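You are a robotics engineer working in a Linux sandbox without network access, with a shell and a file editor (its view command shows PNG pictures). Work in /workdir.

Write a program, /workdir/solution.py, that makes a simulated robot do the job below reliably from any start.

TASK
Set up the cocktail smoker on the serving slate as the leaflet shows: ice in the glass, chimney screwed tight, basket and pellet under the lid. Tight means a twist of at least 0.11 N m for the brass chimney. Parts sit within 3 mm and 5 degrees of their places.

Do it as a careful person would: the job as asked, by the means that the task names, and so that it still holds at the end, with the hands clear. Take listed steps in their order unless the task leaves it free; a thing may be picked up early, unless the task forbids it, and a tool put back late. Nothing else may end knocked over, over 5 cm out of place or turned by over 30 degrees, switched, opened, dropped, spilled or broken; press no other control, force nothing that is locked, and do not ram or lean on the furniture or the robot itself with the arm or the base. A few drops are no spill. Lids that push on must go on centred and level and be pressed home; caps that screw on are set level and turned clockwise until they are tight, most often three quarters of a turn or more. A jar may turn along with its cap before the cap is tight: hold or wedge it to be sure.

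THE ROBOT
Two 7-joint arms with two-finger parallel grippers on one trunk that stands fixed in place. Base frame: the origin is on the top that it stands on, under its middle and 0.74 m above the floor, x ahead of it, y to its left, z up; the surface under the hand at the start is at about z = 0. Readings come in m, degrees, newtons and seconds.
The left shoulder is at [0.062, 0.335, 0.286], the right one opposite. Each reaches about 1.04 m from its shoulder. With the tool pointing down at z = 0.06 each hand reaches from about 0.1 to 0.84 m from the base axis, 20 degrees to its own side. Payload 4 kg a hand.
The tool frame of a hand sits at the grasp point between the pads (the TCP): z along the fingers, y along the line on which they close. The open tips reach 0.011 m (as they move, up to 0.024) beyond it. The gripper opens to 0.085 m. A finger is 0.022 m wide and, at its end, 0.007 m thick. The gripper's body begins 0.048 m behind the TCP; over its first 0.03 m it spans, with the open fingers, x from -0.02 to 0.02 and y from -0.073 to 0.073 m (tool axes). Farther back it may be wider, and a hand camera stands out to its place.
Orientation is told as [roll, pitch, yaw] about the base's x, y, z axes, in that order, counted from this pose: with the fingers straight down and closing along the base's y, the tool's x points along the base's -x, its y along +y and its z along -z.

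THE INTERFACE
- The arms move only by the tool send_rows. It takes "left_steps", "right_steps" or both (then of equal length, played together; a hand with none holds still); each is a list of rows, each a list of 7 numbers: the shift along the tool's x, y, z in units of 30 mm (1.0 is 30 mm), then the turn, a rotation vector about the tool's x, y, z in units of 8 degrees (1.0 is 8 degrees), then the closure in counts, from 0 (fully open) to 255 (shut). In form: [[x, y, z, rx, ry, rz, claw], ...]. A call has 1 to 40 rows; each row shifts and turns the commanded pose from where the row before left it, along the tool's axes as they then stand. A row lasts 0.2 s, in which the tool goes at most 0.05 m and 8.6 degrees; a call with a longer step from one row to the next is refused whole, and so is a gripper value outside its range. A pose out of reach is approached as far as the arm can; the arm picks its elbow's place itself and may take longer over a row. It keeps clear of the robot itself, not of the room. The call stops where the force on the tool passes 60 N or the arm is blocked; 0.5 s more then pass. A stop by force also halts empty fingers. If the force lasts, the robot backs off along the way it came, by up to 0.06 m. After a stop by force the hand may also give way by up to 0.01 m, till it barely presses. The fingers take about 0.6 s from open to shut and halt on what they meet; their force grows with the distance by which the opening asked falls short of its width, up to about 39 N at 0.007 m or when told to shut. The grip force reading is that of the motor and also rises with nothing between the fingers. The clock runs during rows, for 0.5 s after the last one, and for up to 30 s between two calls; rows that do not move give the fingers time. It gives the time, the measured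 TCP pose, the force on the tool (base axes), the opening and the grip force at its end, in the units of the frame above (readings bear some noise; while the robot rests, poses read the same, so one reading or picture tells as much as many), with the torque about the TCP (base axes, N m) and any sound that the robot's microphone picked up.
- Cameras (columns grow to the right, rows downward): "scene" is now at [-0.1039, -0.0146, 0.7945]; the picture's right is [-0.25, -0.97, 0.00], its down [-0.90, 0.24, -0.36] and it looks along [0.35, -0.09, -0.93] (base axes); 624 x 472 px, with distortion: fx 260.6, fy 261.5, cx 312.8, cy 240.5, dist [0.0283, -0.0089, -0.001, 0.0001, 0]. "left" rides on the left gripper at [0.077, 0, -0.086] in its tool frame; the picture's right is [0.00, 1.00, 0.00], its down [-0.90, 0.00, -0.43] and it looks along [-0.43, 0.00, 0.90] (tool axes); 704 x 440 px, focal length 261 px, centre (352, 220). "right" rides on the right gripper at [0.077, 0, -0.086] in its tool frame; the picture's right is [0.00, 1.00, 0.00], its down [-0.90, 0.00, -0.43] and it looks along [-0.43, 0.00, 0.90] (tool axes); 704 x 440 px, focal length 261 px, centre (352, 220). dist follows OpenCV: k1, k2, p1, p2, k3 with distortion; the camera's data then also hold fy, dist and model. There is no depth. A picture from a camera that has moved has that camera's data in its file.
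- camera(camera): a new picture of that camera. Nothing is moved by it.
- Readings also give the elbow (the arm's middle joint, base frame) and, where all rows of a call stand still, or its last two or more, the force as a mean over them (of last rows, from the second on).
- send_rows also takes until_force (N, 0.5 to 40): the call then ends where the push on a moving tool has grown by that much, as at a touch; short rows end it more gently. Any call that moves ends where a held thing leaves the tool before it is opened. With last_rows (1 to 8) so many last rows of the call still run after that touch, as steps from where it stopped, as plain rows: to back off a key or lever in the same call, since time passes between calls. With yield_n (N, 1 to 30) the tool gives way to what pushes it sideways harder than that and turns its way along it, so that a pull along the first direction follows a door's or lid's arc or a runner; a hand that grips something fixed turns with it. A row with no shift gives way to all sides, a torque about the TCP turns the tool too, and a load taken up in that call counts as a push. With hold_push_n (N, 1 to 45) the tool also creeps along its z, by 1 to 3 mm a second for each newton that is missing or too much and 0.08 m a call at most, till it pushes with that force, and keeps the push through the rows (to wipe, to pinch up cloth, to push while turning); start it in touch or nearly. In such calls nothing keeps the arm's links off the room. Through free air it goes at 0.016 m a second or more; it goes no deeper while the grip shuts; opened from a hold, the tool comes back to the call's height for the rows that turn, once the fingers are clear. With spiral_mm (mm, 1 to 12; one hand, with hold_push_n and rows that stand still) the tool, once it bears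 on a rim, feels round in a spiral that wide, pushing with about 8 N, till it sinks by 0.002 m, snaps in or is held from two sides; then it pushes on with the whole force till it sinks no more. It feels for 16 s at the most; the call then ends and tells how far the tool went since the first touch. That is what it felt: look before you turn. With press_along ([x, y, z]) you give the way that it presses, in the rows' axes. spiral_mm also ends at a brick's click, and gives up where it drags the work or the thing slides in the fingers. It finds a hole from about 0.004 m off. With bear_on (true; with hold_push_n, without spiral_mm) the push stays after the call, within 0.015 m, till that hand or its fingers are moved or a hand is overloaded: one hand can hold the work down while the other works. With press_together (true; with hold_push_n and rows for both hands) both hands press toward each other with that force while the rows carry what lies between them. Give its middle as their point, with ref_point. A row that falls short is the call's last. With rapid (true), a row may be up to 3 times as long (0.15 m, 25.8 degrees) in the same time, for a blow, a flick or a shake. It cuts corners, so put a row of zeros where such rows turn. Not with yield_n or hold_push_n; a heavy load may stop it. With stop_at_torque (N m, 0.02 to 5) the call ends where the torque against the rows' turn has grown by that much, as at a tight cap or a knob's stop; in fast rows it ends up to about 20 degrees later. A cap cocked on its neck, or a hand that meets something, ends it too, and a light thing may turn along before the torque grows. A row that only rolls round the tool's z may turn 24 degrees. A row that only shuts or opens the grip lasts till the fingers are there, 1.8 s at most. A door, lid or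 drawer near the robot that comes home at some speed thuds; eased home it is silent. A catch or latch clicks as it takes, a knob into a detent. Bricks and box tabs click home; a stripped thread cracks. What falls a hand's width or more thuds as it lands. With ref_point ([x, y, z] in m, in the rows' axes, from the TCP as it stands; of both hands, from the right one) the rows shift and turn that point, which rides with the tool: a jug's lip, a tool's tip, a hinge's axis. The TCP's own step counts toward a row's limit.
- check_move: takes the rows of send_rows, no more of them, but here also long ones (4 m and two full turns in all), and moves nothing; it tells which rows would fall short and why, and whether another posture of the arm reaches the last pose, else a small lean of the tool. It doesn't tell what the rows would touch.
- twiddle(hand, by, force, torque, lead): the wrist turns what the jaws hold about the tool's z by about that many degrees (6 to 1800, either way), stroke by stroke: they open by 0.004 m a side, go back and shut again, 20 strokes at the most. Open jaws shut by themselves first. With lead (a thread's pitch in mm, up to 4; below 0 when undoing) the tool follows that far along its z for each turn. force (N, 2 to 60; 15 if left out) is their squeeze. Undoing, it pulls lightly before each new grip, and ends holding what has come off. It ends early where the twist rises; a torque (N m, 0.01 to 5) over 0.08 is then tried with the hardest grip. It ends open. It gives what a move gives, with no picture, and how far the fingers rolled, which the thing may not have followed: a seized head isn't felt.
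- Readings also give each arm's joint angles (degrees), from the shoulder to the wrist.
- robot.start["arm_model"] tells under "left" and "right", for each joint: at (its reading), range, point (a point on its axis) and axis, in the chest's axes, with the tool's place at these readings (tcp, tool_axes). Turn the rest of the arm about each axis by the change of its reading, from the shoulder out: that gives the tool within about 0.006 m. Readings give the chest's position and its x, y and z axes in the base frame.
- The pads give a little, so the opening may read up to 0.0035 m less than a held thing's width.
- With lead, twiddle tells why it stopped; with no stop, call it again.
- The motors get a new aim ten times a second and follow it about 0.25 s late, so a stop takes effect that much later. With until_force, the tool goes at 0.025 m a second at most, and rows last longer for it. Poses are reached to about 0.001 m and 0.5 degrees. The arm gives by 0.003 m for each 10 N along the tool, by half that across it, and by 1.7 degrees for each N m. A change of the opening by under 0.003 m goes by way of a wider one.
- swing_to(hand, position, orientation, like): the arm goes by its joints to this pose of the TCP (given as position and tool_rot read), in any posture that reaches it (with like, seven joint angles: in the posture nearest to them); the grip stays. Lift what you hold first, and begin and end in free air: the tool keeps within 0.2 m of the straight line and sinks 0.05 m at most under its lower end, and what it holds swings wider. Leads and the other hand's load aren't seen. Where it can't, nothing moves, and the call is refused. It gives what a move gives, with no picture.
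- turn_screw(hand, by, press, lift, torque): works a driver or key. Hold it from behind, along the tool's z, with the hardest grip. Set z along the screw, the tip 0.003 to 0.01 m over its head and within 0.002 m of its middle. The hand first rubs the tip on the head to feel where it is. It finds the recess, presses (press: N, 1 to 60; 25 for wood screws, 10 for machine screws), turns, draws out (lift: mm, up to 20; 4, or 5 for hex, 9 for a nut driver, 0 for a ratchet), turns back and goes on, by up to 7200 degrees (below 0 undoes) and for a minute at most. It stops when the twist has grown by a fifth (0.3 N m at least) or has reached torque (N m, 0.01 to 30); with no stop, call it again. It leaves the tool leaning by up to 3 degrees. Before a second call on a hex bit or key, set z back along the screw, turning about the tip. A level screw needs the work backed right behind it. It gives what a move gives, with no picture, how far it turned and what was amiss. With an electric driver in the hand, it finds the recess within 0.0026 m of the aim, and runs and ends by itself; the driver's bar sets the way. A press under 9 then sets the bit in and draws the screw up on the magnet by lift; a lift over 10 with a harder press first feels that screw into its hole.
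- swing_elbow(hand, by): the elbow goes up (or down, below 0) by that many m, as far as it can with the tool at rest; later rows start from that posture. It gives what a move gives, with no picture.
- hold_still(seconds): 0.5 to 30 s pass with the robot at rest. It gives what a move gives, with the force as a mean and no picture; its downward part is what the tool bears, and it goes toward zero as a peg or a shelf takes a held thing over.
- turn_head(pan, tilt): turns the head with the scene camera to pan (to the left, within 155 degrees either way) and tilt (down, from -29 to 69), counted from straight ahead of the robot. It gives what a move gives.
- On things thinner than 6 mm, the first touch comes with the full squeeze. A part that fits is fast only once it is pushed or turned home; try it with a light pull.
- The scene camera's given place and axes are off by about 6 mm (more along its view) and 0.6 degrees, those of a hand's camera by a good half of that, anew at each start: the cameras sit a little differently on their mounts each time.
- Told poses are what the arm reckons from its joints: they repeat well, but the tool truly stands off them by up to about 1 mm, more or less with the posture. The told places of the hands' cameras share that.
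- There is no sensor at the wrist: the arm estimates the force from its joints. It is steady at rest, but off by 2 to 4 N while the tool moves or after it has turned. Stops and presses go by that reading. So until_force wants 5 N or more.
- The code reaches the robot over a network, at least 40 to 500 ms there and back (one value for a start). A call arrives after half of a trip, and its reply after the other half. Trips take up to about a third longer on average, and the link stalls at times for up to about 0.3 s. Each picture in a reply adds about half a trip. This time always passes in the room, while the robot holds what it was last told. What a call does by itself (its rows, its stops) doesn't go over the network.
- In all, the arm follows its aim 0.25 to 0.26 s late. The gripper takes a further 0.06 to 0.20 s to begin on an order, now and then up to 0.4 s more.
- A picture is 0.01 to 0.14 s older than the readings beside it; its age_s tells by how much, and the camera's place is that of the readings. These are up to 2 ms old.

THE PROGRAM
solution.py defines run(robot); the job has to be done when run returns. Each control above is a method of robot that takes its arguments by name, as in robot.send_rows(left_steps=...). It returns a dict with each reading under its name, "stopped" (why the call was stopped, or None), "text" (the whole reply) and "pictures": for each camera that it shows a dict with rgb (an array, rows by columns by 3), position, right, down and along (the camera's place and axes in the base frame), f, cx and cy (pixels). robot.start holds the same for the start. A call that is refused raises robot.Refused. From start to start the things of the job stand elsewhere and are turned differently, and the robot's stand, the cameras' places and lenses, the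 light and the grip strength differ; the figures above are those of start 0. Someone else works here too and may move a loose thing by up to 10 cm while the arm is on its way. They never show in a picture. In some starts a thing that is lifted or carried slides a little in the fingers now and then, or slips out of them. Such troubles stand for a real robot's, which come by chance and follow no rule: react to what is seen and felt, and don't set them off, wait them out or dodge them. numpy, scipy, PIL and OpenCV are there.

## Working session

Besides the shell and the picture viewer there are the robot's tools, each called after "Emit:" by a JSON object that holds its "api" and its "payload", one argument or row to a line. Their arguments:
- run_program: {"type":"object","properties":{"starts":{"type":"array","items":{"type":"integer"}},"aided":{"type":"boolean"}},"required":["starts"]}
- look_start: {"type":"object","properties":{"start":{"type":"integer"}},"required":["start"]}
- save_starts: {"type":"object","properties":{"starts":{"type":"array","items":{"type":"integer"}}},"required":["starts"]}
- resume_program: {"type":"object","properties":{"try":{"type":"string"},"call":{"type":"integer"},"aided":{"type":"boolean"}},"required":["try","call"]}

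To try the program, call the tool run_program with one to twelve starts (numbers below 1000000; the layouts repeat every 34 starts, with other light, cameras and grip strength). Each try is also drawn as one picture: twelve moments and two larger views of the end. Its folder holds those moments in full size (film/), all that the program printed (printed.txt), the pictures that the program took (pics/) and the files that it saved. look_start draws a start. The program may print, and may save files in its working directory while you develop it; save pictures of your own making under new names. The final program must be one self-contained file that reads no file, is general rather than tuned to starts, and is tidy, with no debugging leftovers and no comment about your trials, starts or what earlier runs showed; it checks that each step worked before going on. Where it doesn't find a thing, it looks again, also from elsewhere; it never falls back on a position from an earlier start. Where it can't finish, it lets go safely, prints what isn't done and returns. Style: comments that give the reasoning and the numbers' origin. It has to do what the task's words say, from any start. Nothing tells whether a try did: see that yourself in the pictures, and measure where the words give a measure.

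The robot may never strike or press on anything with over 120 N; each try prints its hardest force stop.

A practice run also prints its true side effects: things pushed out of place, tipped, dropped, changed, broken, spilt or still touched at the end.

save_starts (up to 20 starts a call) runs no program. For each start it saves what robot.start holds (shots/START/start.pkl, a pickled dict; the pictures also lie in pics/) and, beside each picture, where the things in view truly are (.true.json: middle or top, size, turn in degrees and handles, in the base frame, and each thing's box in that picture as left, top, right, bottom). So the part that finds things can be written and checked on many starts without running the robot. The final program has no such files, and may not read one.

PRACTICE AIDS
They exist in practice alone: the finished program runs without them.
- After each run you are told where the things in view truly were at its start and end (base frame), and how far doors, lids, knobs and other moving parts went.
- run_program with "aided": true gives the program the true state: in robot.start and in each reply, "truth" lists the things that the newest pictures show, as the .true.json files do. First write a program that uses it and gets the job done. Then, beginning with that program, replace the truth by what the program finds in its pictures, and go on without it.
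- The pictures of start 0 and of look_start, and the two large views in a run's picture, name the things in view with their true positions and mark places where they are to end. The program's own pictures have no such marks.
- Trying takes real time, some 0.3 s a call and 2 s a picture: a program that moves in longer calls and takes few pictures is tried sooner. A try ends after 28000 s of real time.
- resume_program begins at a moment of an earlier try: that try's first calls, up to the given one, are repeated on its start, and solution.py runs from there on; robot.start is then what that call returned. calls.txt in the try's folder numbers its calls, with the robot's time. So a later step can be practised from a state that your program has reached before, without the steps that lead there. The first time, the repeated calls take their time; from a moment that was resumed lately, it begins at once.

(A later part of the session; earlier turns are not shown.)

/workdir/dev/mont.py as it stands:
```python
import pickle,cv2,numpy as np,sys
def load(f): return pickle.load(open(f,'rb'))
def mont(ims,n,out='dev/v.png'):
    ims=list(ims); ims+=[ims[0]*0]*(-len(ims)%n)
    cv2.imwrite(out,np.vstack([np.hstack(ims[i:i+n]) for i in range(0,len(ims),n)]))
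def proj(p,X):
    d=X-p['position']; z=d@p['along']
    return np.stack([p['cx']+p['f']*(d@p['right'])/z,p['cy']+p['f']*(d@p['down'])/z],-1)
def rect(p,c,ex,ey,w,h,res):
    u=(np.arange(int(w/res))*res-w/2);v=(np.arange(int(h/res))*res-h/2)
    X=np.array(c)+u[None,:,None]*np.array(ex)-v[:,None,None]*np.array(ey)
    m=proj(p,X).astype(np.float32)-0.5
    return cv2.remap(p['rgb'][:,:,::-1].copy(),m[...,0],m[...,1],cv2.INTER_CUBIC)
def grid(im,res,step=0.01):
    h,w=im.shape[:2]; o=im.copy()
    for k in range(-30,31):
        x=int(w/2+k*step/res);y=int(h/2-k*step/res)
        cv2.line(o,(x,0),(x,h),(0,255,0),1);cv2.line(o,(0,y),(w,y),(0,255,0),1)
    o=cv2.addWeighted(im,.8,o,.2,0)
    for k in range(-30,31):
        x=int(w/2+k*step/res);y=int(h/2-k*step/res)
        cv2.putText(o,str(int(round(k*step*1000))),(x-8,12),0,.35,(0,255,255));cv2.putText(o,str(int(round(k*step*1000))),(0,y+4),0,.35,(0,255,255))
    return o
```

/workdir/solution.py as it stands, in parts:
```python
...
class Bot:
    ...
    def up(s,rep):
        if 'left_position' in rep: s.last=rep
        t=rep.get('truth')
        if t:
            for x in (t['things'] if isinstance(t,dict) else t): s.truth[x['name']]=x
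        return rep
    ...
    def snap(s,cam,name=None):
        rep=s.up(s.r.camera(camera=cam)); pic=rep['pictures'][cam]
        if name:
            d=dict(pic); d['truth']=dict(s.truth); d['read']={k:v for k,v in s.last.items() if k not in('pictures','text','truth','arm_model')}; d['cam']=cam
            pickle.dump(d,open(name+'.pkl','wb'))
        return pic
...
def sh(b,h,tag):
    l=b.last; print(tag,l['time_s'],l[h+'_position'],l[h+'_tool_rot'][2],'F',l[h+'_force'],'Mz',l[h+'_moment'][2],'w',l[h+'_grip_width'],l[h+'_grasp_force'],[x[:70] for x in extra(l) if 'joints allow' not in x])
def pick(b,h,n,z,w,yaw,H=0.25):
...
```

View /workdir/runs/012_start0/film.png

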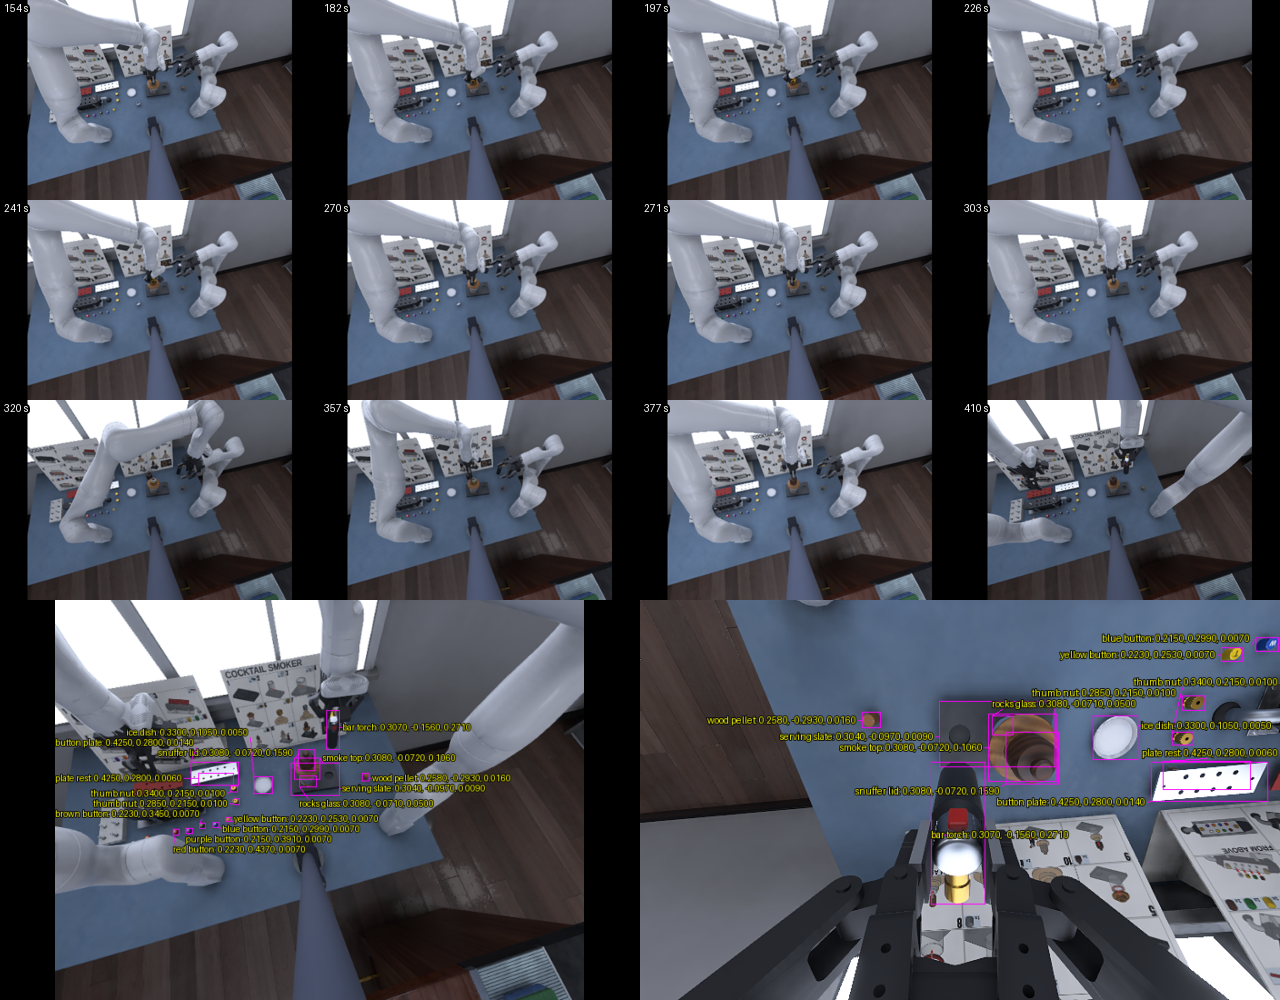

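```bash
cd /workdir; df -h . | tail -1; cat > dev/reach.py <<'E'
import json,numpy as np
SH={'L':np.array([0.06,0.33,0.286]),'R':np.array([0.06,-0.33,0.286])}
Z={'rocks glass':(.08,.088),'ice block':(.05,.11),'rim seal':(.023,.11),'smoke top':(.045,.133),'brass chimney':(.038,.155),'mesh basket':(.041,.17),'wood pellet':(.049,.18),'snuffer lid':(.08,.205),'bar torch':(.114,.122)}
for s in range(34):
    T={t['name']:t for c in ['scene','left','right'] for t in json.load(open(f'shots/{s}/pics/000_{c}.true.json'))['things']}
    a=np.radians(T['serving slate']['yaw']);u=np.array([np.cos(a),np.sin(a)]);C=np.array(T['serving slate']['centre'][:2])
    for n,(z0,z1) in Z.items():
        G=C+(0.058 if n=='bar torch' else -.028)*u
        d={h:[round(float(np.linalg.norm(np.array([*p,z+.3095])-SH[h])),3) for p,z in[(T[n]['centre'][:2],z0),(T[n]['centre'][:2],z0+.15),(G,z1),(G,z1+.06)]] for h in SH}
        ok=[h for h in SH if all(.255<v<.72 for v in d[h])]
        near=min(np.hypot(*(np.array(T[n]['centre'][:2])-p)) for p in [SH['R'][:2],SH['L'][:2],np.zeros(2)])
        if not ok or near<.115: print(s,n,T[n]['centre'][:2],T[n]['yaw'],ok,d,round(near,3))
E
python3 dev/reach.py; python3 -c "
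import sys; sys.path.insert(0,'dev')
from mont import *
ims=[]
for f in ['runs/006_start0/s0.pkl','runs/006_start0/s1.pkl']:
    p=load(f); im=p['rgb'][:,:,::-1].copy()
    t=np.linspace(0,6.3,40)
    for (x,y,r,zs) in [(0,0,.055,[0,.05,.1,.15]),(-.1,0,.03,[.2,.25,.3]),(.06,-.33,.046,[0,.1,.2]),(.06,.33,.046,[0,.1])]:
        for z in zs:
            cv2.polylines(im,[proj(p,np.stack([x+r*np.cos(t),y+r*np.sin(t),z+0*t],1)).astype(np.int32)],True,(0,255,0))
    cv2.polylines(im,[proj(p,np.array([[.4825,.135,0],[.4825,-.1,0],[.617,-.1,.265],[.617,.135,.265]])).astype(np.int32)],True,(0,0,255))
    ims.append(im)
mont(ims,2)
"
```

```text
/dev/vda        252G  1.7G   80G   3% /
1 ice block [0.093, 0.057] 172.0 ['L', 'R'] {'L': [0.285, 0.354, 0.444, 0.465], 'R': [0.395, 0.448, 0.385, 0.41]} 0.109
3 brass chimney [0.175, -0.369] -1.0 [] {'L': [0.711, 0.739, 0.534, 0.557], 'R': [0.136, 0.244, 0.35, 0.384]} 0.121
3 snuffer lid [0.282, -0.351] 48.0 [] {'L': [0.724, 0.76, 0.553, 0.58], 'R': [0.246, 0.338, 0.378, 0.417]} 0.223
6 mesh basket [0.145, -0.299] -86.0 ['L'] {'L': [0.638, 0.67, 0.547, 0.571], 'R': [0.111, 0.233, 0.392, 0.425]} 0.09
10 brass chimney [0.108, -0.241] 48.0 ['L'] {'L': [0.576, 0.611, 0.607, 0.627], 'R': [0.118, 0.234, 0.27, 0.313]} 0.101
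10 wood pellet [0.046, -0.253] 69.0 ['L'] {'L': [0.588, 0.624, 0.615, 0.637], 'R': [0.107, 0.236, 0.287, 0.332]} 0.078
10 bar torch [0.194, -0.436] 24.0 [] {'L': [0.79, 0.829, 0.679, 0.694], 'R': [0.219, 0.334, 0.228, 0.27]} 0.171
12 brass chimney [0.17, -0.312] -143.0 ['L'] {'L': [0.654, 0.685, 0.591, 0.612], 'R': [0.127, 0.239, 0.394, 0.425]} 0.111
12 mesh basket [0.291, -0.346] 113.0 [] {'L': [0.717, 0.746, 0.596, 0.618], 'R': [0.24, 0.316, 0.401, 0.433]} 0.232
15 rim seal [0.094, -0.223] 21.0 ['L'] {'L': [0.556, 0.588, 0.482, 0.502], 'R': [0.122, 0.226, 0.389, 0.414]} 0.112
15 bar torch [0.102, 0.021] 119.0 ['L', 'R'] {'L': [0.341, 0.424, 0.556, 0.574], 'R': [0.379, 0.456, 0.339, 0.368]} 0.104
16 mesh basket [0.156, -0.306] 43.0 ['L'] {'L': [0.646, 0.678, 0.54, 0.564], 'R': [0.118, 0.236, 0.363, 0.398]} 0.099
17 brass chimney [0.27, -0.399] 42.0 [] {'L': [0.761, 0.788, 0.583, 0.604], 'R': [0.229, 0.306, 0.329, 0.365]} 0.221
18 brass chimney [0.176, -0.252] -146.0 [] {'L': [0.597, 0.63, 0.772, 0.788], 'R': [0.153, 0.254, 0.38, 0.412]} 0.14
18 mesh basket [0.214, -0.318] -65.0 [] {'L': [0.669, 0.7, 0.775, 0.792], 'R': [0.167, 0.264, 0.387, 0.421]} 0.154
19 brass chimney [0.262, -0.383] 24.0 [] {'L': [0.744, 0.771, 0.577, 0.598], 'R': [0.218, 0.297, 0.394, 0.425]} 0.209
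20 bar torch [0.08, -0.074] -173.0 ['L', 'R'] {'L': [0.427, 0.496, 0.546, 0.565], 'R': [0.291, 0.385, 0.35, 0.379]} 0.109
21 snuffer lid [0.16, -0.284] -34.0 ['L'] {'L': [0.631, 0.672, 0.537, 0.565], 'R': [0.151, 0.276, 0.421, 0.457]} 0.11
22 brass chimney [0.226, -0.341] -143.0 [] {'L': [0.694, 0.723, 0.502, 0.526], 'R': [0.177, 0.269, 0.372, 0.404]} 0.166
23 snuffer lid [0.236, -0.385] 127.0 [] {'L': [0.744, 0.779, 0.562, 0.589], 'R': [0.211, 0.313, 0.373, 0.413]} 0.184
24 bar torch [0.103, -0.006] 25.0 ['L', 'R'] {'L': [0.366, 0.444, 0.546, 0.565], 'R': [0.355, 0.435, 0.35, 0.379]} 0.103
26 rim seal [0.248, -0.372] 110.0 [] {'L': [0.728, 0.753, 0.439, 0.46], 'R': [0.198, 0.275, 0.402, 0.426]} 0.193
27 mesh basket [0.187, -0.374] -148.0 [] {'L': [0.718, 0.747, 0.643, 0.664], 'R': [0.149, 0.253, 0.328, 0.366]} 0.134
27 wood pellet [0.272, -0.373] 3.0 [] {'L': [0.738, 0.767, 0.646, 0.667], 'R': [0.228, 0.31, 0.334, 0.373]} 0.216
28 brass chimney [0.15, -0.261] -134.0 ['L'] {'L': [0.601, 0.634, 0.591, 0.612], 'R': [0.129, 0.24, 0.299, 0.338]} 0.113
28 snuffer lid [0.164, -0.393] -86.0 [] {'L': [0.738, 0.773, 0.608, 0.633], 'R': [0.16, 0.281, 0.332, 0.375]} 0.122
28 bar torch [0.253, -0.431] 107.0 [] {'L': [0.797, 0.836, 0.661, 0.677], 'R': [0.258, 0.361, 0.252, 0.291]} 0.218
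29 mesh basket [0.159, -0.278] 75.0 ['L'] {'L': [0.619, 0.652, 0.412, 0.443], 'R': [0.129, 0.242, 0.453, 0.482]} 0.112
30 brass chimney [0.094, 0.029] 156.0 ['L', 'R'] {'L': [0.309, 0.369, 0.486, 0.511], 'R': [0.366, 0.418, 0.418, 0.447]} 0.098
32 wood pellet [0.209, -0.377] 1.0 [] {'L': [0.726, 0.756, 0.493, 0.52], 'R': [0.172, 0.272, 0.381, 0.416]} 0.156
```

View /workdir/dev/v.png

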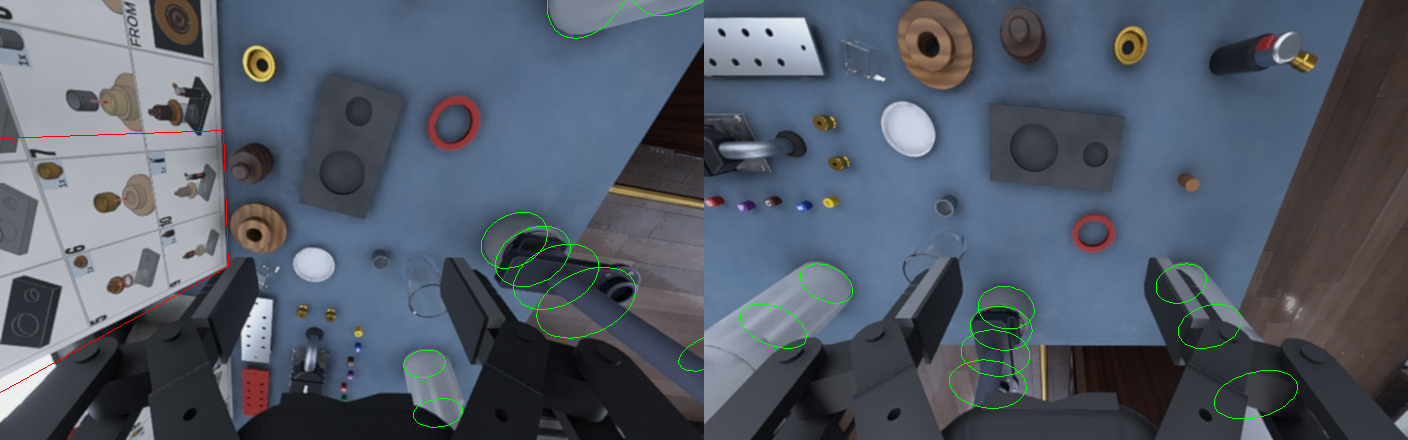

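```bash
cd /workdir; python3 -c "
import sys; sys.path.insert(0,'dev')
from mont import *
for f,pts in [('s0',[(560,290),(704,385),(500,265),(530,250),(635,280),(704,360),(704,410)]),('s2',[(0,68),(35,68),(110,65),(125,65)])]:
    p=load(f'runs/006_start0/{f}.pkl')
    for u,v in pts:
        d=p['along']+p['right']*(u-352)/p['f']+p['down']*(v-220)/p['f']
        print(f,u,v,np.round(p['position']-d*p['position'][1]/d[1],3))
"
mkdir -p src; cat > src/a_head.py <<'E'
"""Sets up the cocktail smoker on its serving slate, in the order of the leaflet.

Lengths are in metres, angles in degrees, forces in newtons.
"""
from dataclasses import dataclass

import cv2
import numpy as np
from scipy import ndimage
from scipy.spatial.transform import Rotation

UP = np.array([0.0, 0.0, 1.0])


class Setback(Exception):
    """A step went wrong in a way that another attempt may mend."""


def wrap(angle, period=360.0):
    return (angle + period / 2) % period - period / 2


def bearing(vector):
    return np.degrees(np.arctan2(vector[1], vector[0]))


def turn(axes, angles):
    return Rotation.from_euler(axes, angles, degrees=True).as_matrix()


def frame(origin, axes=np.eye(3)):
    result = np.eye(4)
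    result[:3, :3], result[:3, 3] = axes, origin
    return result


def standing(x, y, z=0.0, yaw=0.0):
    return frame([x, y, z], turn("z", yaw))


def carry(pose, points):
    """Points of a frame, told in the frame that it is given in."""
    return np.asarray(points) @ pose[:3, :3].T + pose[:3, 3]

E
cat > src/b_parts.py <<'E'

# ---------------------------------------------------------------------------------------------
# The parts. A part's frame is at the middle of its foot with z along its axis. The sizes are
# measured on the kit itself.
# ---------------------------------------------------------------------------------------------

@dataclass(frozen=True)
class Part:
    name: str
    outline: tuple       # (radius, height) from the foot up
    width: float         # across the place where it is gripped
    grip: float          # height of the fingertips on it
    seat: float          # height of its foot over the table once it is in place
    period: float = 0.0  # the turn after which it looks the same again; 0 if it is round

    @property
    def height(self):
        return max(z for _, z in self.outline)

    @property
    def radius(self):
        return max(r for r, _ in self.outline)


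def millimetres(*pairs):
    return tuple((r / 1000, z / 1000) for r, z in pairs)


GLASS = Part("rocks glass", millimetres((32, 0), (33.5, 84)), 0.0665, 0.060, 0.008)
ICE = Part("ice block", millimetres((23, 0), (23, 36)), 0.036, 0.027, 0.022, 90.0)
SEAL = Part("rim seal", millimetres((30, 0), (30, 7), (34.5, 7), (34.5, 11)), 0.068, 0.006, 0.085)
TOP = Part("smoke top", millimetres((24.5, 0), (24.5, 8), (44, 8), (44, 17), (40, 20), (25.5, 20), (25.5, 36)), 0.051, 0.024, 0.088)
CHIMNEY = Part("brass chimney", millimetres((11.5, 0), (11.5, 10), (19, 10), (19, 28)), 0.0373, 0.015, 0.1185)
BASKET = Part("mesh basket", millimetres((13.5, 0), (13.5, 24)), 0.0267, 0.017, 0.128)
PELLET = Part("wood pellet", millimetres((10, 0), (10, 32)), 0.020, 0.025, 0.130)
LID = Part("snuffer lid", millimetres((25.5, 0), (25.5, 38), (21, 47), (7, 47), (7, 55), (11, 57), (11, 68), (9, 70)), 0.0217, 0.055, 0.124)
TORCH = Part("bar torch", millimetres((16.5, 0), (16.5, 74), (13, 80), (13, 106)), 0.026, 0.087, 0.008, 360.0)
STEPS = (GLASS, ICE, SEAL, TOP, CHIMNEY, BASKET, PELLET, LID, TORCH)
SLATE = Part("serving slate", millimetres((104, 0), (104, 18)), 0.0, 0.0, 0.0, 360.0)
SLATE_HALF = np.array([0.090, 0.0525])
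GLASS_RECESS, TORCH_RECESS = -0.028, 0.058    # along the slate, from its middle

E
cat > src/d_arm.py <<'E'

# ---------------------------------------------------------------------------------------------
# The arms. A tool pose is [x, y, z, yaw, pitch]: the closing line always stays level, so the
# pads lie flat on an upright part however far the hand leans.
# ---------------------------------------------------------------------------------------------

FINGERS_DOWN = np.diag([-1.0, 1.0, -1.0])
FULL_OPENING = 0.0853
ROW_SHIFT, ROW_TURN = 0.030, 8.0                  # the units of a row
UPPER_ARM, FOREARM, HAND = 0.4208, 0.3144, 0.3095  # from arm_model; HAND is wrist to TCP
# Shoulder to wrist with the elbow bent by 141 and by 22 degrees, inside its range of 145 to 2.
NEAREST, FARTHEST = 0.265, 0.722
SHOULDERS = {"left": np.array([0.06, 0.33, 0.286]), "right": np.array([0.06, -0.33, 0.286])}


def tool_frame(pose):
    return frame(pose[:3], turn("yz", [pose[4], pose[3]]) @ FINGERS_DOWN)


def raised(pose, by):
    return pose + [0.0, 0.0, by, 0.0, 0.0]


def tip_reach(opening):
    """How far the tips stand beyond the TCP: they swing on links of 57 mm."""
    return np.sqrt(0.057 ** 2 - (opening / 2 - 0.0052) ** 2) - 0.0325


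def hand_balls(opening):
    """The hand, its camera and the wrist as balls [x, y, z, radius] in the tool's frame."""
    tip, half = tip_reach(opening), opening / 2
    knuckle = np.array([half + 0.024, tip - 0.050])
    hinge = np.array([0.052 + 0.14 * opening, -0.070])
    finger = [(x, half + 0.0035, tip - 0.003, 0.004) for x in (-0.008, 0.0, 0.008)]
    for x in (-0.006, 0.006):
        finger += [(x, half + 0.007, tip - back, 0.007) for back in (0.013, 0.023, 0.033)]
        finger += [(x * 1.4, half + 0.010, tip - 0.046, 0.011)]
        finger += [(x, *(knuckle + (hinge - knuckle) * k), 0.011) for k in (0, 0.33, 0.67, 1)]
    finger += [(0.077, 0.015, -0.095, 0.022), (0.055, 0.025, -0.155, 0.025)]
    trunk = [(0, 0, z, 0.039) for z in (-0.085, -0.11, -0.135)] + [(0.05, 0, -0.105, 0.025)]
    trunk += [(0, 0, z, 0.046) for z in np.arange(-0.17, -0.33, -0.03)]
    return np.vstack([finger, np.array(finger) * [1, -1, 1, 1], trunk])


class Arm:
    def __init__(self, robot, side):
        self.robot, self.side = robot, side
        self.shoulder = SHOULDERS[side]
        self.sense = 1.0 if side == "right" else -1.0   # the arms' roll joints are mirrored
        self.reply = robot.start
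        self.claw = 0.0
        self.parked = False

    def read(self, name):
        return np.array(self.reply[f"{self.side}_{name}"])

    @property
    def opening(self):
        return float(self.read("grip_width"))

    @property
    def frame(self):
        return frame(self.read("position"), turn("xyz", self.read("tool_rot")) @ FINGERS_DOWN)

    @property
    def pose(self):
        """The present pose; its yaw is counted on through the wrist's range, not wrapped."""
        _, pitch, yaw = self.read("tool_rot")
        pose = np.array([*self.read("position"), yaw, pitch])
        wound = self.middle_yaw(pose) + self.sense * self.read("joint angles")[6]
        pose[3] = wound + wrap(yaw - wound)
        return pose

    def wrist(self, pose):
        return pose[:3] - HAND * tool_frame(pose)[:3, 2] - self.shoulder

    def middle_yaw(self, pose):
        """The yaw with the last joint in the middle of its range: camera away from the arm."""
        return bearing(self.wrist(pose)) + 180.0

    def winding(self, pose):
        return wrap(pose[3] - self.middle_yaw(pose))

    def unwound(self, pose):
        """The same pose with the yaw that lies within the wrist's range."""
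        return np.array([*pose[:3], self.middle_yaw(pose) + self.winding(pose), pose[4]])

    def shortfall(self, pose):
        """By how much the pose is out of reach; below 0, the room to spare."""
        wrist = self.wrist(pose)
        span = np.linalg.norm(wrist)
        # Right over the shoulder the arm would have to spin round.
        return max(NEAREST - span, span - FARTHEST, 0.17 - np.hypot(*wrist[:2]))

    def send(self, rows, **options):
        rows = [[float(value) for value in row] for row in rows]
        for first in range(0, len(rows), 40):
            steps = {f"{self.side}_steps": rows[first:first + 40]}
            self.reply = self.robot.send_rows(**steps, **options)
            if self.reply["stopped"]:
                break
        return self.reply["stopped"]

    def follow(self, poses, **options):
        """Goes through the poses, one in each row; tells why it was stopped, if it was."""
        self.parked = False
        rows, before = [], self.frame
        for pose in poses:
            after = tool_frame(pose)
            step = np.linalg.inv(before) @ after
            spin = Rotation.from_matrix(step[:3, :3]).as_rotvec(degrees=True)
            rows.append([*step[:3, 3] / ROW_SHIFT, *spin / ROW_TURN, self.claw])
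            before = after
        return self.send(rows, **options)

    def move(self, *poses, pace=0.03, spin=7.0, **options):
        """Straight lines through the poses, by at most pace and spin in a row."""
        path, before = [], self.pose
        for pose in poses:
            change = pose - before
            rows = max(np.linalg.norm(change[:3]) / pace, np.hypot(*change[3:]) / spin, 1)
            path += list(np.linspace(before, pose, int(np.ceil(rows)) + 1)[1:])
            before = pose
        return self.follow(path, **options)

    def near(self, pose):
        """The pose with its yaw counted as the present one is."""
        yaw = self.pose[3]
        return np.array([*pose[:3], yaw + wrap(pose[3] - yaw), pose[4]])

    def settle(self, pose, pace=0.015, within=0.0004):
        """A move ends up to 1 mm off, but the readings show it: make up the rest."""
        for _ in range(4):
            stopped = self.move(self.near(pose), pace=pace)
            if stopped:
                raise Setback(stopped)
            miss = np.linalg.norm((self.pose - pose)[:3] * [1, 1, 0.5])
            if miss < within:
                return
        if miss > 0.003:
            raise Setback(f"the {self.side} hand falls {miss * 1000:.0f} mm short")

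    def grip(self, opening):
        self.claw = float(np.clip(255 * (1 - opening / FULL_OPENING), 0, 255))
        self.send([[0, 0, 0, 0, 0, 0, self.claw]])

    def swing(self, pose):
        """Goes by the joints to a fingers-down pose, with the elbow straight up."""
        wrist = self.wrist(pose)
        span = np.linalg.norm(wrist)
        elbow = np.arccos((span ** 2 - UPPER_ARM ** 2 - FOREARM ** 2) / (2 * UPPER_ARM * FOREARM))
        rise = np.arccos((span ** 2 + UPPER_ARM ** 2 - FOREARM ** 2) / (2 * UPPER_ARM * span))
        lean, elbow = np.degrees([np.arccos(wrist[2] / span) - rise, elbow])
        joints = [self.sense * bearing(wrist), lean, 0, elbow, 0, 180 - lean - elbow,
                  self.sense * self.winding(pose)]
        self.reply = self.robot.swing_to(
            hand=self.side, position=[float(v) for v in pose[:3]],
            orientation=[0.0, 0.0, float(wrap(pose[3]))], like=[float(v) for v in joints])
        self.parked = False

    def park(self):
        """Out to its own side, clear of everything that the other arm reaches."""
        if not self.parked:
            here = self.pose
            rest = self.unwound(np.array([0.22, -0.64 * self.sense, 0.33, 180 - 60 * self.sense, 0]))
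            front = np.array([0.36, -0.40 * self.sense, 0.33, (here[3] + rest[3]) / 2, 0.0])
            self.move(raised(here, max(0.25 - here[2], 0.0)), front, rest, pace=0.045)
            self.parked = True

E
cat > src/e_room.py <<'E'

# ---------------------------------------------------------------------------------------------
# What is where, and ways for the hands among it.
# ---------------------------------------------------------------------------------------------

# The robot's own columns as (foot, head, radius): the head's stand and pole, the arms' bases.
COLUMNS = (((0, 0, 0), (0, 0, 0.03), 0.056), ((0, 0, 0.05), (0, 0, 0.12), 0.045),
           ((-0.02, 0, 0.14), (-0.18, 0, 0.75), 0.03),
           ((0.06, 0.33, 0), (0.06, 0.33, 0.18), 0.047), ((0.06, 0.33, 0.26), (0.06, 0.33, 0.6), 0.07),
           ((0.06, -0.33, 0), (0.06, -0.33, 0.18), 0.047), ((0.06, -0.33, 0.26), (0.06, -0.33, 0.6), 0.07))
LEANS = (0, 5, -5, 10, -10, 15, -15, 20, -20, 25, -25)


def part_balls(part):
    """A held part as rings of small balls in its own frame."""
    angles = np.radians(np.arange(0, 360, 30))
    radii, heights = np.array(part.outline).T
    levels = list(part.outline) + [(np.interp(z, heights, radii), z)
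                                   for z in np.arange(0.02, part.height, 0.02)]
    balls = [(r * np.cos(a), r * np.sin(a), z, 0.001) for r, z in levels for a in angles]
    return np.array(balls + [(0.026, 0, 0.098, 0.01)] * (part is TORCH))


def moved_balls(pose, balls):
    return np.column_stack([carry(pose, balls[:, :3]), balls[:, 3]])


def approach_opening(part):
    """8 mm to spare on each side: several times what the cameras are off by."""
    return min(part.width + 0.016, FULL_OPENING)


def grip_pose(part, place, yaw, pitch):
    """The tool pose that holds the upright part; a leaning finger's corner needs more height."""
    tips = place[:3, 3] + UP * (part.grip + 0.008 * abs(np.sin(np.radians(pitch))))
    pose = np.array([*tips, yaw, pitch])
    axis = tool_frame(pose)[:3, 2]
    pose[:3] -= tip_reach(part.width) * axis
    return pose


class Room:
    def __init__(self):
        self.at = {}            # part -> frame
        self.clutter = None     # distance to all else that stands about, as a function of points

    def clearance(self, balls, without=()):
        """The least gap between the balls and the surroundings, the table apart."""
        points = balls[:, :3]
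        gaps = self.clutter(points)
        for foot, head, radius in COLUMNS:
            along = np.subtract(head, foot)
            share = np.clip((points - foot) @ along / (along @ along), 0, 1)
            off = np.linalg.norm(points - foot - share[:, None] * along, axis=1)
            gaps = np.minimum(gaps, off - radius)
        for part, place in self.at.items():
            if part in without:
                continue
            local = carry(np.linalg.inv(place), points)
            if part is SLATE:
                beyond = np.maximum(np.abs(local) - [*SLATE_HALF, SLATE.height], 0)
                gaps = np.minimum(gaps, np.linalg.norm(beyond, axis=1))
                continue
            if part is TORCH:
                gaps = np.minimum(gaps, np.linalg.norm(local - [0.025, 0, 0.098], axis=1) - 0.012)
            out = np.hypot(local[:, 0], local[:, 1])
            for (r0, z0), (r1, z1) in zip(part.outline, part.outline[1:]):
                over = np.maximum(np.maximum(local[:, 2] - z1, z0 - local[:, 2]), 0)
                gaps = np.minimum(gaps, np.hypot(np.maximum(out - max(r0, r1), 0), over))
        return float(np.min(gaps - balls[:, 3]))

    def stance_cost(self, arm, pose, opening, rise, without):
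        """How poor a place the pose is to come straight down on, from that much higher."""
        shortfall = max(arm.shortfall(pose), arm.shortfall(raised(pose, rise)))
        winding = abs(arm.winding(pose))
        if shortfall > 0 or winding > 165:
            return np.inf
        balls = moved_balls(tool_frame(pose), hand_balls(opening))
        swept = np.vstack([balls + [0, 0, up, 0] for up in (0, 0.015, 0.03, 0.06, rise)])
        gap = self.clearance(swept, without)
        return (100 * max(0.02 - gap, 0) + 1500 * max(0.005 - gap, 0)
                + 20 * max(shortfall + 0.02, 0) + 0.6 * (winding / 150) ** 2 + abs(pose[4]) / 20)

    def choose_grip(self, arms, part, target, without=()):
        """The arm and the tool poses that suit both picking the part up and setting it down."""
        source = self.at[part]
        twist = bearing(target[:, 0]) - bearing(source[:, 0])
        # The ice is held by two faces, the torch across its head, clear of nozzle and trigger.
        step = min(part.period, 180.0) or 15.0
        yaws = bearing(source[:, 0]) + np.arange(0, 360, step)
        best, choice = np.inf, None
        for arm in arms:
            for pitch in LEANS:
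                if abs(pitch) / 10 > best:
                    break
                picks = [grip_pose(part, source, yaw, pitch) for yaw in yaws]
                puts = [grip_pose(part, target, yaw + twist, pitch) for yaw in yaws]
                rise = max(0.11, target[2, 3] + 0.04)
                first = np.array([self.stance_cost(arm, pose, approach_opening(part), rise, (part,))
                                  for pose in picks])
                second = np.array([self.stance_cost(arm, pose, part.width + 0.008, 0.07, (part, *without))
                                   for pose in puts])
                if part is TORCH:
                    i = j = np.argmin(first + second)
                else:
                    i, j = np.argmin(first), np.argmin(second)
                cost = first[i] + second[j] + 0.15 * arm.parked
                if cost < best:
                    best, choice = cost, (arm, arm.unwound(picks[i]), arm.unwound(puts[j]))
        return best, choice

    def way(self, arm, goal, balls, without=(), floor=0.0):
        """Poses that lead up, across and down to the goal, no higher than is needed."""
        start = arm.pose
        across = np.cross(UP, goal[:3] - start[:3])[:2]
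        across /= max(np.linalg.norm(across), 1e-6)
        shares = np.linspace(0, 1, 25)
        lowest = max(start[2], goal[2], floor)
        best, choice = np.inf, None
        for level in lowest + np.arange(0, 0.25, 0.02):
            for bulge in (0, 0.06, -0.06, 0.12, -0.12, 0.18, -0.18):
                cost = level - lowest + 0.3 * abs(bulge)
                if cost >= best:
                    continue
                path = start + shares[:, None] * (goal - start)
                path[:, :2] += bulge * np.sin(np.pi * shares)[:, None] * across
                path[:, 2] = level
                swept = np.vstack([moved_balls(tool_frame(pose), balls) for pose in path])
                gap = self.clearance(swept, without)
                cost += 6 * max(0.025 - gap, 0) + 100 * max(0.01 - gap, 0)
                cost += 30 * max(0, *(arm.shortfall(pose) for pose in path[::2]))
                if cost < best:
                    best, choice = cost, path
        return [*choice[::4], goal]

E
cat > dev/aided.py <<'E'

import pickle
class Job:
    def __init__(s,robot):
        s.robot=robot; s.arms=[Arm(robot,'right'),Arm(robot,'left')]; s.room=Room(); s.T={}; s.log=[]; s.done=[]
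        s.take(robot.start)
    def take(s,rep):
        s.seen=[]
        for t in rep['truth']:
            k=t['name']+(str(t['centre']) if t['name']=='thumb nut' else '')
            o=s.T.get(k)
            if o and np.linalg.norm(np.subtract(o['centre'],t['centre']))>.004 and k!=getattr(s,'held',None): print('MOVED',k,o['centre'],o['yaw'],t['centre'],t['yaw'],t['tilt'])
            s.T[k]=t; s.seen.append(k)
        for p in STEPS+(SLATE,):
            t=s.T[p.name]; c=np.array(t['centre']); a=np.radians(t['yaw'])
            if p is TORCH: c[:2]-=.0088*np.array([np.cos(a),np.sin(a)])
            s.room.at[p]=standing(c[0],c[1],c[2]-t['size'][2]/2,t['yaw'])
    def snap(s,arm,tag):
        cam=arm if isinstance(arm,str) else arm.side
        rep=s.robot.camera(camera=cam); s.take(rep); d=dict(rep['pictures'][cam])
        d['png']=cv2.imencode('.png',d.pop('rgb'))[1]; d.update(tag=tag,cam=cam,truth=dict(s.T),seen=s.seen,done=[p.name for p in s.done])
        if cam!='scene': d['read']={k:v for k,v in arm.reply.items() if k.startswith(cam+'_') or k=='time_s'}
        s.log.append(d)
    def say(s,arm,tag,part=None):
        t=s.T[part.name] if part else None
        ex=[l[:110] for l in arm.reply['text'].split('\n') if not l.startswith(('left_','right_','chest','head','time_s')) and 'joints allow' not in l and 'by as much as was asked' not in l]
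        print(tag,arm.side[0],arm.reply['time_s'],np.round(arm.pose[:3],4),np.round(arm.pose[3:]),'w',arm.opening,'elb',arm.read('elbow')[2],t and (t['centre'],t['yaw'],t['tilt']),ex)
    def clutter(s,P):
        g=np.full(len(P),1.)
        names=[p.name for p in STEPS+(SLATE,)]
        for t in s.T.values():
            if t['name'] in names: continue
            L=(P-t['centre'])@turn('z',t['yaw'])
            d=np.linalg.norm(np.maximum(np.abs(L)-np.array(t['size'])/2,0),axis=1)
            if 'leaflet' in t['name']: d=np.maximum(d,(t['centre'][0]-.0965+P[:,2]*.3-P[:,0])*.95)
            g=np.minimum(g,d)
        return g
    def use(s,arm):
        for a in s.arms:
            if a is not arm: a.park()
        if arm.parked:
            p=arm.pose; arm.move(arm.unwound(np.array([.36,-.36*arm.sense,.3,180,0])),pace=.045)
    def travel(s,arm,goal,floor=.15):
        st=arm.move(*s.room.way(arm,goal,hand_balls(arm.opening),floor=floor),pace=.045)
        if st: print('STOP',st)
    def survey(s):
        s.room.clutter=s.clutter
        R,L=s.arms
        for a in (L,R):
            a.move(raised(a.pose,.36-a.pose[2]))
            a.swing(np.array([.36,-.42*a.sense,.36,180,0]))
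        L.park()
        C=s.room.at[SLATE][:3,3]
        for a,views in ((R,[(.33,-.47,100),(.50,-.32,180),(.48,-.05,180),(.27,-.08,270),(.24,-.10,180)]),(L,[(.50,.17,180),(.30,.15,240),(.22,.08,180),(.2,-.15,90)])):
            s.use(a)
            for x,y,yaw in views:
                a.move(a.unwound(np.array([x,y,.33,yaw,0.])),pace=.045); s.snap(a,'survey'); s.say(a,'survey')
            d=C[:2]-a.shoulder[:2]; c=a.shoulder[:2]+d*np.clip(np.linalg.norm(d),.33,.6)/np.linalg.norm(d)
            for w in (-110,0,110):
                p=np.array([*c,.17,0,0]); p[3]=a.middle_yaw(p)+w
                a.move(p,pace=.045); s.snap(a,'calib'); s.say(a,'calib')
    def step(s,part):
        room=s.room
        def target(): return room.at[SLATE]@standing(TORCH_RECESS if part is TORCH else GLASS_RECESS,0,part.seat-room.at[SLATE][2,3],90)
        stack=(SLATE,*s.done)
        for k in range(3):
            cost,(arm,pick,put)=room.choose_grip(s.arms,part,target(),stack)
            print('PLAN',part.name,arm.side,round(cost,2),np.round(pick[3:]),np.round(put[3:]),'gap',round(room.clearance(moved_balls(tool_frame(pick),hand_balls(approach_opening(part))),(part,)),4))
            src=room.at[part].copy()
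            s.use(arm); arm.grip(FULL_OPENING)
            s.travel(arm,raised(pick,max(.15-pick[2],.05))); s.snap(arm,part.name+':high')
            if np.linalg.norm(room.at[part][:2,3]-src[:2,3])>.004: continue
            arm.grip(approach_opening(part))
            hover=raised(pick,part.height-part.grip+.015)
            arm.settle(hover,pace=.03,within=.001); s.snap(arm,part.name+':hover')
            if np.linalg.norm(room.at[part][:2,3]-src[:2,3])<.004: break
        st=arm.move(pick,pace=.005,until_force=10)
        if st: s.say(arm,'BUMP',part)
        arm.settle(pick)
        s.held=part.name
        arm.grip(0); s.snap(arm,part.name+':gripped'); s.say(arm,'gripped',part)
        hold=np.linalg.inv(arm.frame)@room.at[part]
        st=arm.move(raised(pick,.03),pace=.01); s.take(arm.reply)
        if st or arm.opening<part.width-.004:
            s.snap(arm,part.name+':lost'); s.say(arm,'LOST lift',part); raise Setback('lost')
        rim={GLASS:.018,ICE:.092,SEAL:.092,TOP:.096,CHIMNEY:.124,BASKET:.142,PELLET:.152,LID:.162,TORCH:.018}[part]
        over=raised(put,rim-part.seat+.012)
        balls=np.vstack([hand_balls(part.width),moved_balls(hold,part_balls(part))])
        st=arm.move(*room.way(arm,raised(over,.015),balls,(part,))); s.take(arm.reply)
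        if st or arm.opening<part.width-.004:
            s.snap(arm,part.name+':lost'); s.say(arm,'LOST carry',part); raise Setback('lost')
        s.snap(arm,part.name+':over')
        h2=np.linalg.inv(arm.frame)@room.at[part]
        slid=(h2-hold)[:3,3]
        if np.linalg.norm(slid)>.0022 or s.T[part.name]['tilt']>1: print('SLID',np.round(slid,4),s.T[part.name]['tilt'])
        put[:3]=target()[:3,3]-tool_frame(put)[:3,:3]@h2[:3,3]
        arm.settle(raised(put,rim-part.seat+.004)); s.snap(arm,part.name+':near')
        if part is ICE:
            put[2]=.092-.003+tip_reach(.036); arm.move(put,pace=.003,until_force=7)
        else:
            arm.move(raised(put,-.004),pace=.002,until_force=7)
        s.snap(arm,part.name+':seated'); s.say(arm,f'seated {1000*(arm.pose[2]-put[2]):.1f}',part)
        arm.grip(part.width+(.005 if part is ICE else .008))
        arm.move(raised(arm.pose,part.height-part.grip+.015),pace=.01)
        if part is TORCH: arm.move(raised(arm.pose,.08))
        arm.grip(FULL_OPENING)
        s.done.append(part); s.snap(arm,part.name+':done'); s.say(arm,'done',part)
        if part is CHIMNEY: s.screw()
        s.held=None
    def screw(s):
        c=carry(s.room.at[SLATE],[GLASS_RECESS,0,0])
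        pose=grip_pose(CHIMNEY,standing(c[0],c[1],.116),0,0)
        arm=min(s.arms,key=lambda a:max(a.shortfall(pose),-.05)+.01*a.parked)
        s.use(arm); pose[3]=arm.middle_yaw(pose)+90
        s.travel(arm,raised(pose,.04)); s.snap(arm,'screw:before')
        arm.grip(.05); total=0; out=[]
        for by in [180]*5+[150,20,20,20,10]:
            arm.move(pose,spin=20) if total else None
            arm.settle(pose); arm.grip(0); y0=arm.pose[3]
            n=max(5,int(np.ceil(by/15)))
            arm.send([[0,0,0,0,0,0,255]]*4+[[0,0,0,0,0,by/n/8,255]]*n,hold_push_n=12 if by>90 else 20)
            total+=y0-arm.pose[3]; m=arm.read('moment')[2]; z=arm.pose[2]; s.take(arm.reply)
            arm.grip(.05); tw=m-arm.read('moment')[2]
            out.append((int(total),round(float(tw),2),int(wrap(s.T[CHIMNEY.name]['yaw']-s.T[TOP.name]['yaw'])),int(s.T[GLASS.name]['yaw'])))
            arm.move(raised(arm.pose,.006))
            if tw>.16 and total>1000: break
            arm.send([[0,0,0,0,0,-(pose[3]-arm.pose[3])/9/8,arm.claw]]*9)
        print('screw',out)
        arm.move(raised(arm.pose,.03)); arm.grip(FULL_OPENING); s.snap(arm,'screw:after'); s.say(arm,'screwed',CHIMNEY)
def run(robot):
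    j=Job(robot)
    try:
        j.survey()
        for part in STEPS:
            for k in range(3):
                try: j.step(part); break
                except Setback as e:
                    print('SETBACK',e); j.held=None
                    for a in j.arms:
                        if not a.parked: a.grip(FULL_OPENING); a.move(raised(a.pose,.06)); j.snap(a,part.name+':after')
                    print(j.T[part.name])
                    if j.T[part.name]['tilt']>10 and part is not ICE: return
        for a in j.arms: a.park()
        j.snap('scene','end')
    finally:
        pickle.dump(j.log,open('log.pkl','wb'))
        print('\n'*1500)
E
cat src/a_head.py src/b_parts.py src/d_arm.py src/e_room.py dev/aided.py > solution.py; python3 -c "import solution"
```

```text
s0 560 290 [0.013 0.    0.125]
s0 704 385 [-0.035  0.     0.241]
s0 500 265 [0.072 0.    0.085]
s0 530 250 [-0.014  0.     0.023]
s0 635 280 [-0.153  0.     0.07 ]
s0 704 360 [-0.075  0.     0.212]
s0 704 410 [-0.003  0.     0.264]
s2 0 68 [-0.014  0.     0.116]
s2 35 68 [0.016 0.    0.115]
s2 110 65 [0.104 0.    0.139]
s2 125 65 [0.116 0.    0.139]
```

Emit:
{"api": "run_program", "payload": {
  "starts": [10],
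  "aided": true
}}

```text
start 10: the program ran to its end; ended at 523 s after 345 calls; force stops 0; side effects: none; picture: runs/013_start10/film.png
truly, at the start (base frame, m): serving slate middle [0.233, -0.252, 0.009], turned -89.0 degrees; rocks glass middle [0.155, 0.039, 0.042], turned 111.0 degrees; ice block middle [0.27, -0.054, 0.022], turned -88.0 degrees; rim seal middle [0.105, -0.12, 0.006], turned 94.0 degrees; smoke top middle [0.372, -0.081, 0.018], turned -88.0 degrees; mesh basket middle [0.366, -0.309, 0.012], turned 24.0 degrees; wood pellet middle [0.046, -0.253, 0.016], turned 69.0 degrees; snuffer lid middle [0.363, -0.186, 0.035], turned 11.0 degrees; bar torch middle [0.194, -0.436, 0.054], turned 24.0 degrees; brass chimney middle [0.108, -0.241, 0.014], turned 48.0 degrees; smoker leaflet middle [0.531, -0.226, 0.133], turned -90.0 degrees; soda gun leaflet middle [0.529, 0.28, 0.133], turned -90.0 degrees; button plate middle [0.375, 0.13, 0.014], turned -90.0 degrees; plate rest middle [0.375, 0.13, 0.006], turned -90.0 degrees; thumb nut middle [0.29, 0.065, 0.01], turned -90.0 degrees; ice dish middle [0.27, -0.054, 0.005], turned -100.0 degrees
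truly, at the end (base frame, m): serving slate middle [0.233, -0.252, 0.009], turned -89.0 degrees; rocks glass middle [0.234, -0.225, 0.05], turned 105.0 degrees; smoke top middle [0.233, -0.224, 0.106], turned -109.0 degrees; wood pellet middle [0.046, -0.253, 0.016], turned 69.0 degrees; snuffer lid middle [0.234, -0.224, 0.159], turned 1.0 degrees; bar torch middle [0.243, -0.311, 0.062], turned -1.0 degrees; valve holder middle [0.27, 0.495, 0.009], turned -90.0 degrees; green button middle [0.165, 0.333, 0.007], turned -90.0 degrees
14 [-66. -20.] [166. -20.] gap 0.019
SETBACK the left hand falls 70 mm short
{'name': 'wood pellet', 'centre': [0.046, -0.253, 0.016], 'size': [0.02, 0.02, 0.032], 'yaw': 69.0, 'tilt': 0, 'foot_top_z': [0.0, 0.032]}
PLAN snuffer lid left 0.0 [116.   0.] [106.   0.] gap 0.0343
gripped l 466.2 [ 0.3626 -0.186   0.0789] [116.  -0.] w 0.0215 elb 0.4591 ([0.363, -0.186, 0.035], 11.0, 0) []
seated 0.8 l 478.3 [ 0.2323 -0.2243  0.2032] [106.  -0.] w 0.0215 elb 0.5252 ([0.232, -0.224, 0.159], 1.0, 0) []
done l 482.3 [ 0.232  -0.2243  0.2328] [106.  -0.] w 0.0853 elb 0.5359 ([0.234, -0.224, 0.159], 1.0, 0) []
PLAN bar torch right 2.57 [204. -20.] [181. -20.] gap 0.0756
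gripped r 502.6 [ 0.1935 -0.436   0.1126] [204. -20.] w 0.0261 elb 0.6189 ([0.194, -0.436, 0.054], 24.0, 0) []
seated 9.7 r 512.5 [ 0.2437 -0.31    0.1305] [181. -19.] w 0.0261 elb 0.639 ([0.245, -0.31, 0.072], 1.0, 1) []
done r 518.4 [ 0.2428 -0.3102  0.2444] [181. -20.] w 0.0853 elb 0.6791 ([0.243, -0.311, 0.062], -1.0, 0) []
```

```bash
cd /workdir; grep -v -e '^$' -e '^survey' -e '^calib' -e '^done' runs/013_start10/printed.txt | cut -c1-250 | head -28
```

```text
PLAN rocks glass left 0.0 [111.   0.] [106.   0.] gap 0.0384
gripped l 98.8 [0.1555 0.0392 0.0773] [111.  -0.] w 0.0664 elb 0.666 ([0.156, 0.04, 0.042], 111.0, 0) []
seated 0.4 l 111.3 [ 0.2325 -0.2256  0.0857] [106.   0.] w 0.0664 elb 0.553 ([0.233, -0.225, 0.05], 106.0, 0) []
PLAN ice block left 0.03 [92.  0.] [91.  0.] gap 0.0225
gripped l 128.1 [ 0.2703 -0.0542  0.0542] [92.  0.] w 0.036 elb 0.608 ([0.27, -0.054, 0.022], -88.0, 0) []
seated 0.9 l 137.9 [ 0.2325 -0.2246  0.1129] [91. -0.] w 0.036 elb 0.561 ([0.233, -0.224, 0.081], -89.0, 0) []
PLAN rim seal left 0.0 [94.  0.] [106.   0.] gap 0.0408
gripped l 155.2 [ 0.1052 -0.1195  0.0232] [94.  0.] w 0.0687 elb 0.587 ([0.106, -0.12, 0.006], 94.0, 0) []
seated 0.9 l 166.2 [ 0.233  -0.2247  0.108 ] [106.   0.] w 0.0687 elb 0.5621 ([0.234, -0.225, 0.091], 106.0, 1) []
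PLAN smoke top left 0.0 [122.   0.] [106.   0.] gap 0.0212
gripped l 184.0 [ 0.3726 -0.0811  0.0441] [122.  -0.] w 0.0505 elb 0.5728 ([0.373, -0.081, 0.018], -89.0, 0) []
seated -0.3 l 196.7 [ 0.2318 -0.2241  0.1319] [106.  -0.] w 0.0505 elb 0.571 ([0.232, -0.224, 0.106], -105.0, 0) []
PLAN brass chimney left 2.49 [243. -10.] [106. -10.] gap 0.0107
gripped l 217.9 [ 0.1099 -0.2377  0.0398] [243. -10.] w 0.0368 elb 0.573 ([0.109, -0.241, 0.014], 48.0, 0) []
seated 0.2 l 233.1 [ 0.2334 -0.2277  0.1586] [106. -10.] w 0.0368 elb 0.5349 ([0.233, -0.224, 0.133], -89.0, 0) []
screw [(180, 0.09, -162, 106), (360, 0.11, 18, 105), (540, -0.02, -162, 105), (720, -0.04, 20, 105), (900, 0.05, -160, 105), (1050, 0.11, 50, 105), (1069, 0.3, 32, 105)]
screwed l 360.2 [ 0.2318 -0.2232  0.1774] [177.  -0.] w 0.0853 elb 0.5011 ([0.233, -0.224, 0.128], -77.0, 0) []
PLAN mesh basket right 0.33 [234.   0.] [211.   0.] gap 0.0273
gripped r 382.2 [ 0.3662 -0.3094  0.0407] [234.   0.] w 0.0273 elb 0.611 ([0.366, -0.31, 0.012], 24.0, 1) []
seated 0.7 r 393.4 [ 0.2321 -0.2234  0.1691] [211.  -0.] w 0.0273 elb 0.7072 ([0.232, -0.224, 0.14], 1.0, 1) []
PLAN wood pellet left 4.29 [-66. -20.] [166. -20.] gap 0.019
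SETBACK the left hand falls 63 mm short
{'name': 'wood pellet', 'centre': [0.046, -0.253, 0.016], 'size': [0.02, 0.02, 0.032], 'yaw': 69.0, 'tilt': 0, 'foot_top_z': [0.0, 0.032]}
PLAN wood pellet left 4.14 [-66. -20.] [166. -20.] gap 0.019
SETBACK the left hand falls 70 mm short
{'name': 'wood pellet', 'centre': [0.046, -0.253, 0.016], 'size': [0.02, 0.02, 0.032], 'yaw': 69.0, 'tilt': 0, 'foot_top_z': [0.0, 0.032]}
PLAN wood pellet left 4.14 [-66. -20.] [166. -20.] gap 0.019
SETBACK the left hand falls 70 mm short
```

```bash
cd /workdir; python3 - <<'E'
s=open('src/d_arm.py').read()
old=s[s.index('    def follow(self'):s.index('    def move(self')]
new='''    def rows(self, poses):
        rows, before = [], self.frame
        for pose in poses:
            after = tool_frame(pose)
            step = np.linalg.inv(before) @ after
            spin = Rotation.from_matrix(step[:3, :3]).as_rotvec(degrees=True)
            rows.append([*step[:3, 3] / ROW_SHIFT, *spin / ROW_TURN, self.claw])
            before = after
        return np.array(rows).tolist()

    def can_follow(self, poses):
        """The robot's own verdict, which also knows how far it keeps from itself."""
        self.verdict = self.robot.check_move(**{f"{self.side}_steps": self.rows(poses)})["text"]
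        return "fall short" not in self.verdict

'''
s=s.replace(old,new).replace("        return self.follow(path, **options)","        self.parked = False\n        return self.send(self.rows(path), **options)")
open('src/d_arm.py','w').write(s)
s=open('src/e_room.py').read()
s=s.replace("((0, 0, 0.05), (0, 0, 0.12), 0.045)","((-0.12, 0, 0.07), (0.035, 0, 0.085), 0.04)").replace("((-0.02, 0, 0.14), (-0.18, 0, 0.75), 0.03)","((0.015, 0, 0.12), (-0.2, 0, 0.7), 0.028)")
open('src/e_room.py','w').write(s)
E
cat > dev/e7.py <<'E'

def run(robot):
    j=Job(robot); j.room.clutter=j.clutter
    R,L=j.arms
    for a in (L,R):
        a.move(raised(a.pose,.36-a.pose[2]))
        a.swing(np.array([.36,-.42*a.sense,.36,180,0]))
    j.use(L)
    for i,p in enumerate([(.25,.05,.2,180,0),(.2,.0,.1,180,0),(.12,-.15,.12,135,0),(.0,-.17,.12,90,0),(.0,-.17,.3,90,0),(.15,-.15,.3,135,0),(.12,-.2,.2,120,0)]):
        L.move(L.unwound(np.array(p,float))); j.snap(L,'post'); j.say(L,'post')
    for pitch in (0,10,20,25,-20):
        for yaw in range(0,360,30):
            p=L.unwound(grip_pose(PELLET,j.room.at[PELLET],yaw,pitch))
            g=j.room.clearance(np.vstack([moved_balls(tool_frame(raised(p,u)),hand_balls(.036)) for u in (0,.05,.1)]),(PELLET,))
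            if g>0:
                L.can_follow([*np.linspace(L.pose,raised(p,.1),4)[1:],raised(p,.05),p]); print(pitch,yaw,round(g,3),L.verdict[27:190])
    pickle.dump(j.log,open('log.pkl','wb'))
E
cat src/a_head.py src/b_parts.py src/d_arm.py src/e_room.py dev/aided.py dev/e7.py > solution.py
```

```text
(no output)
```

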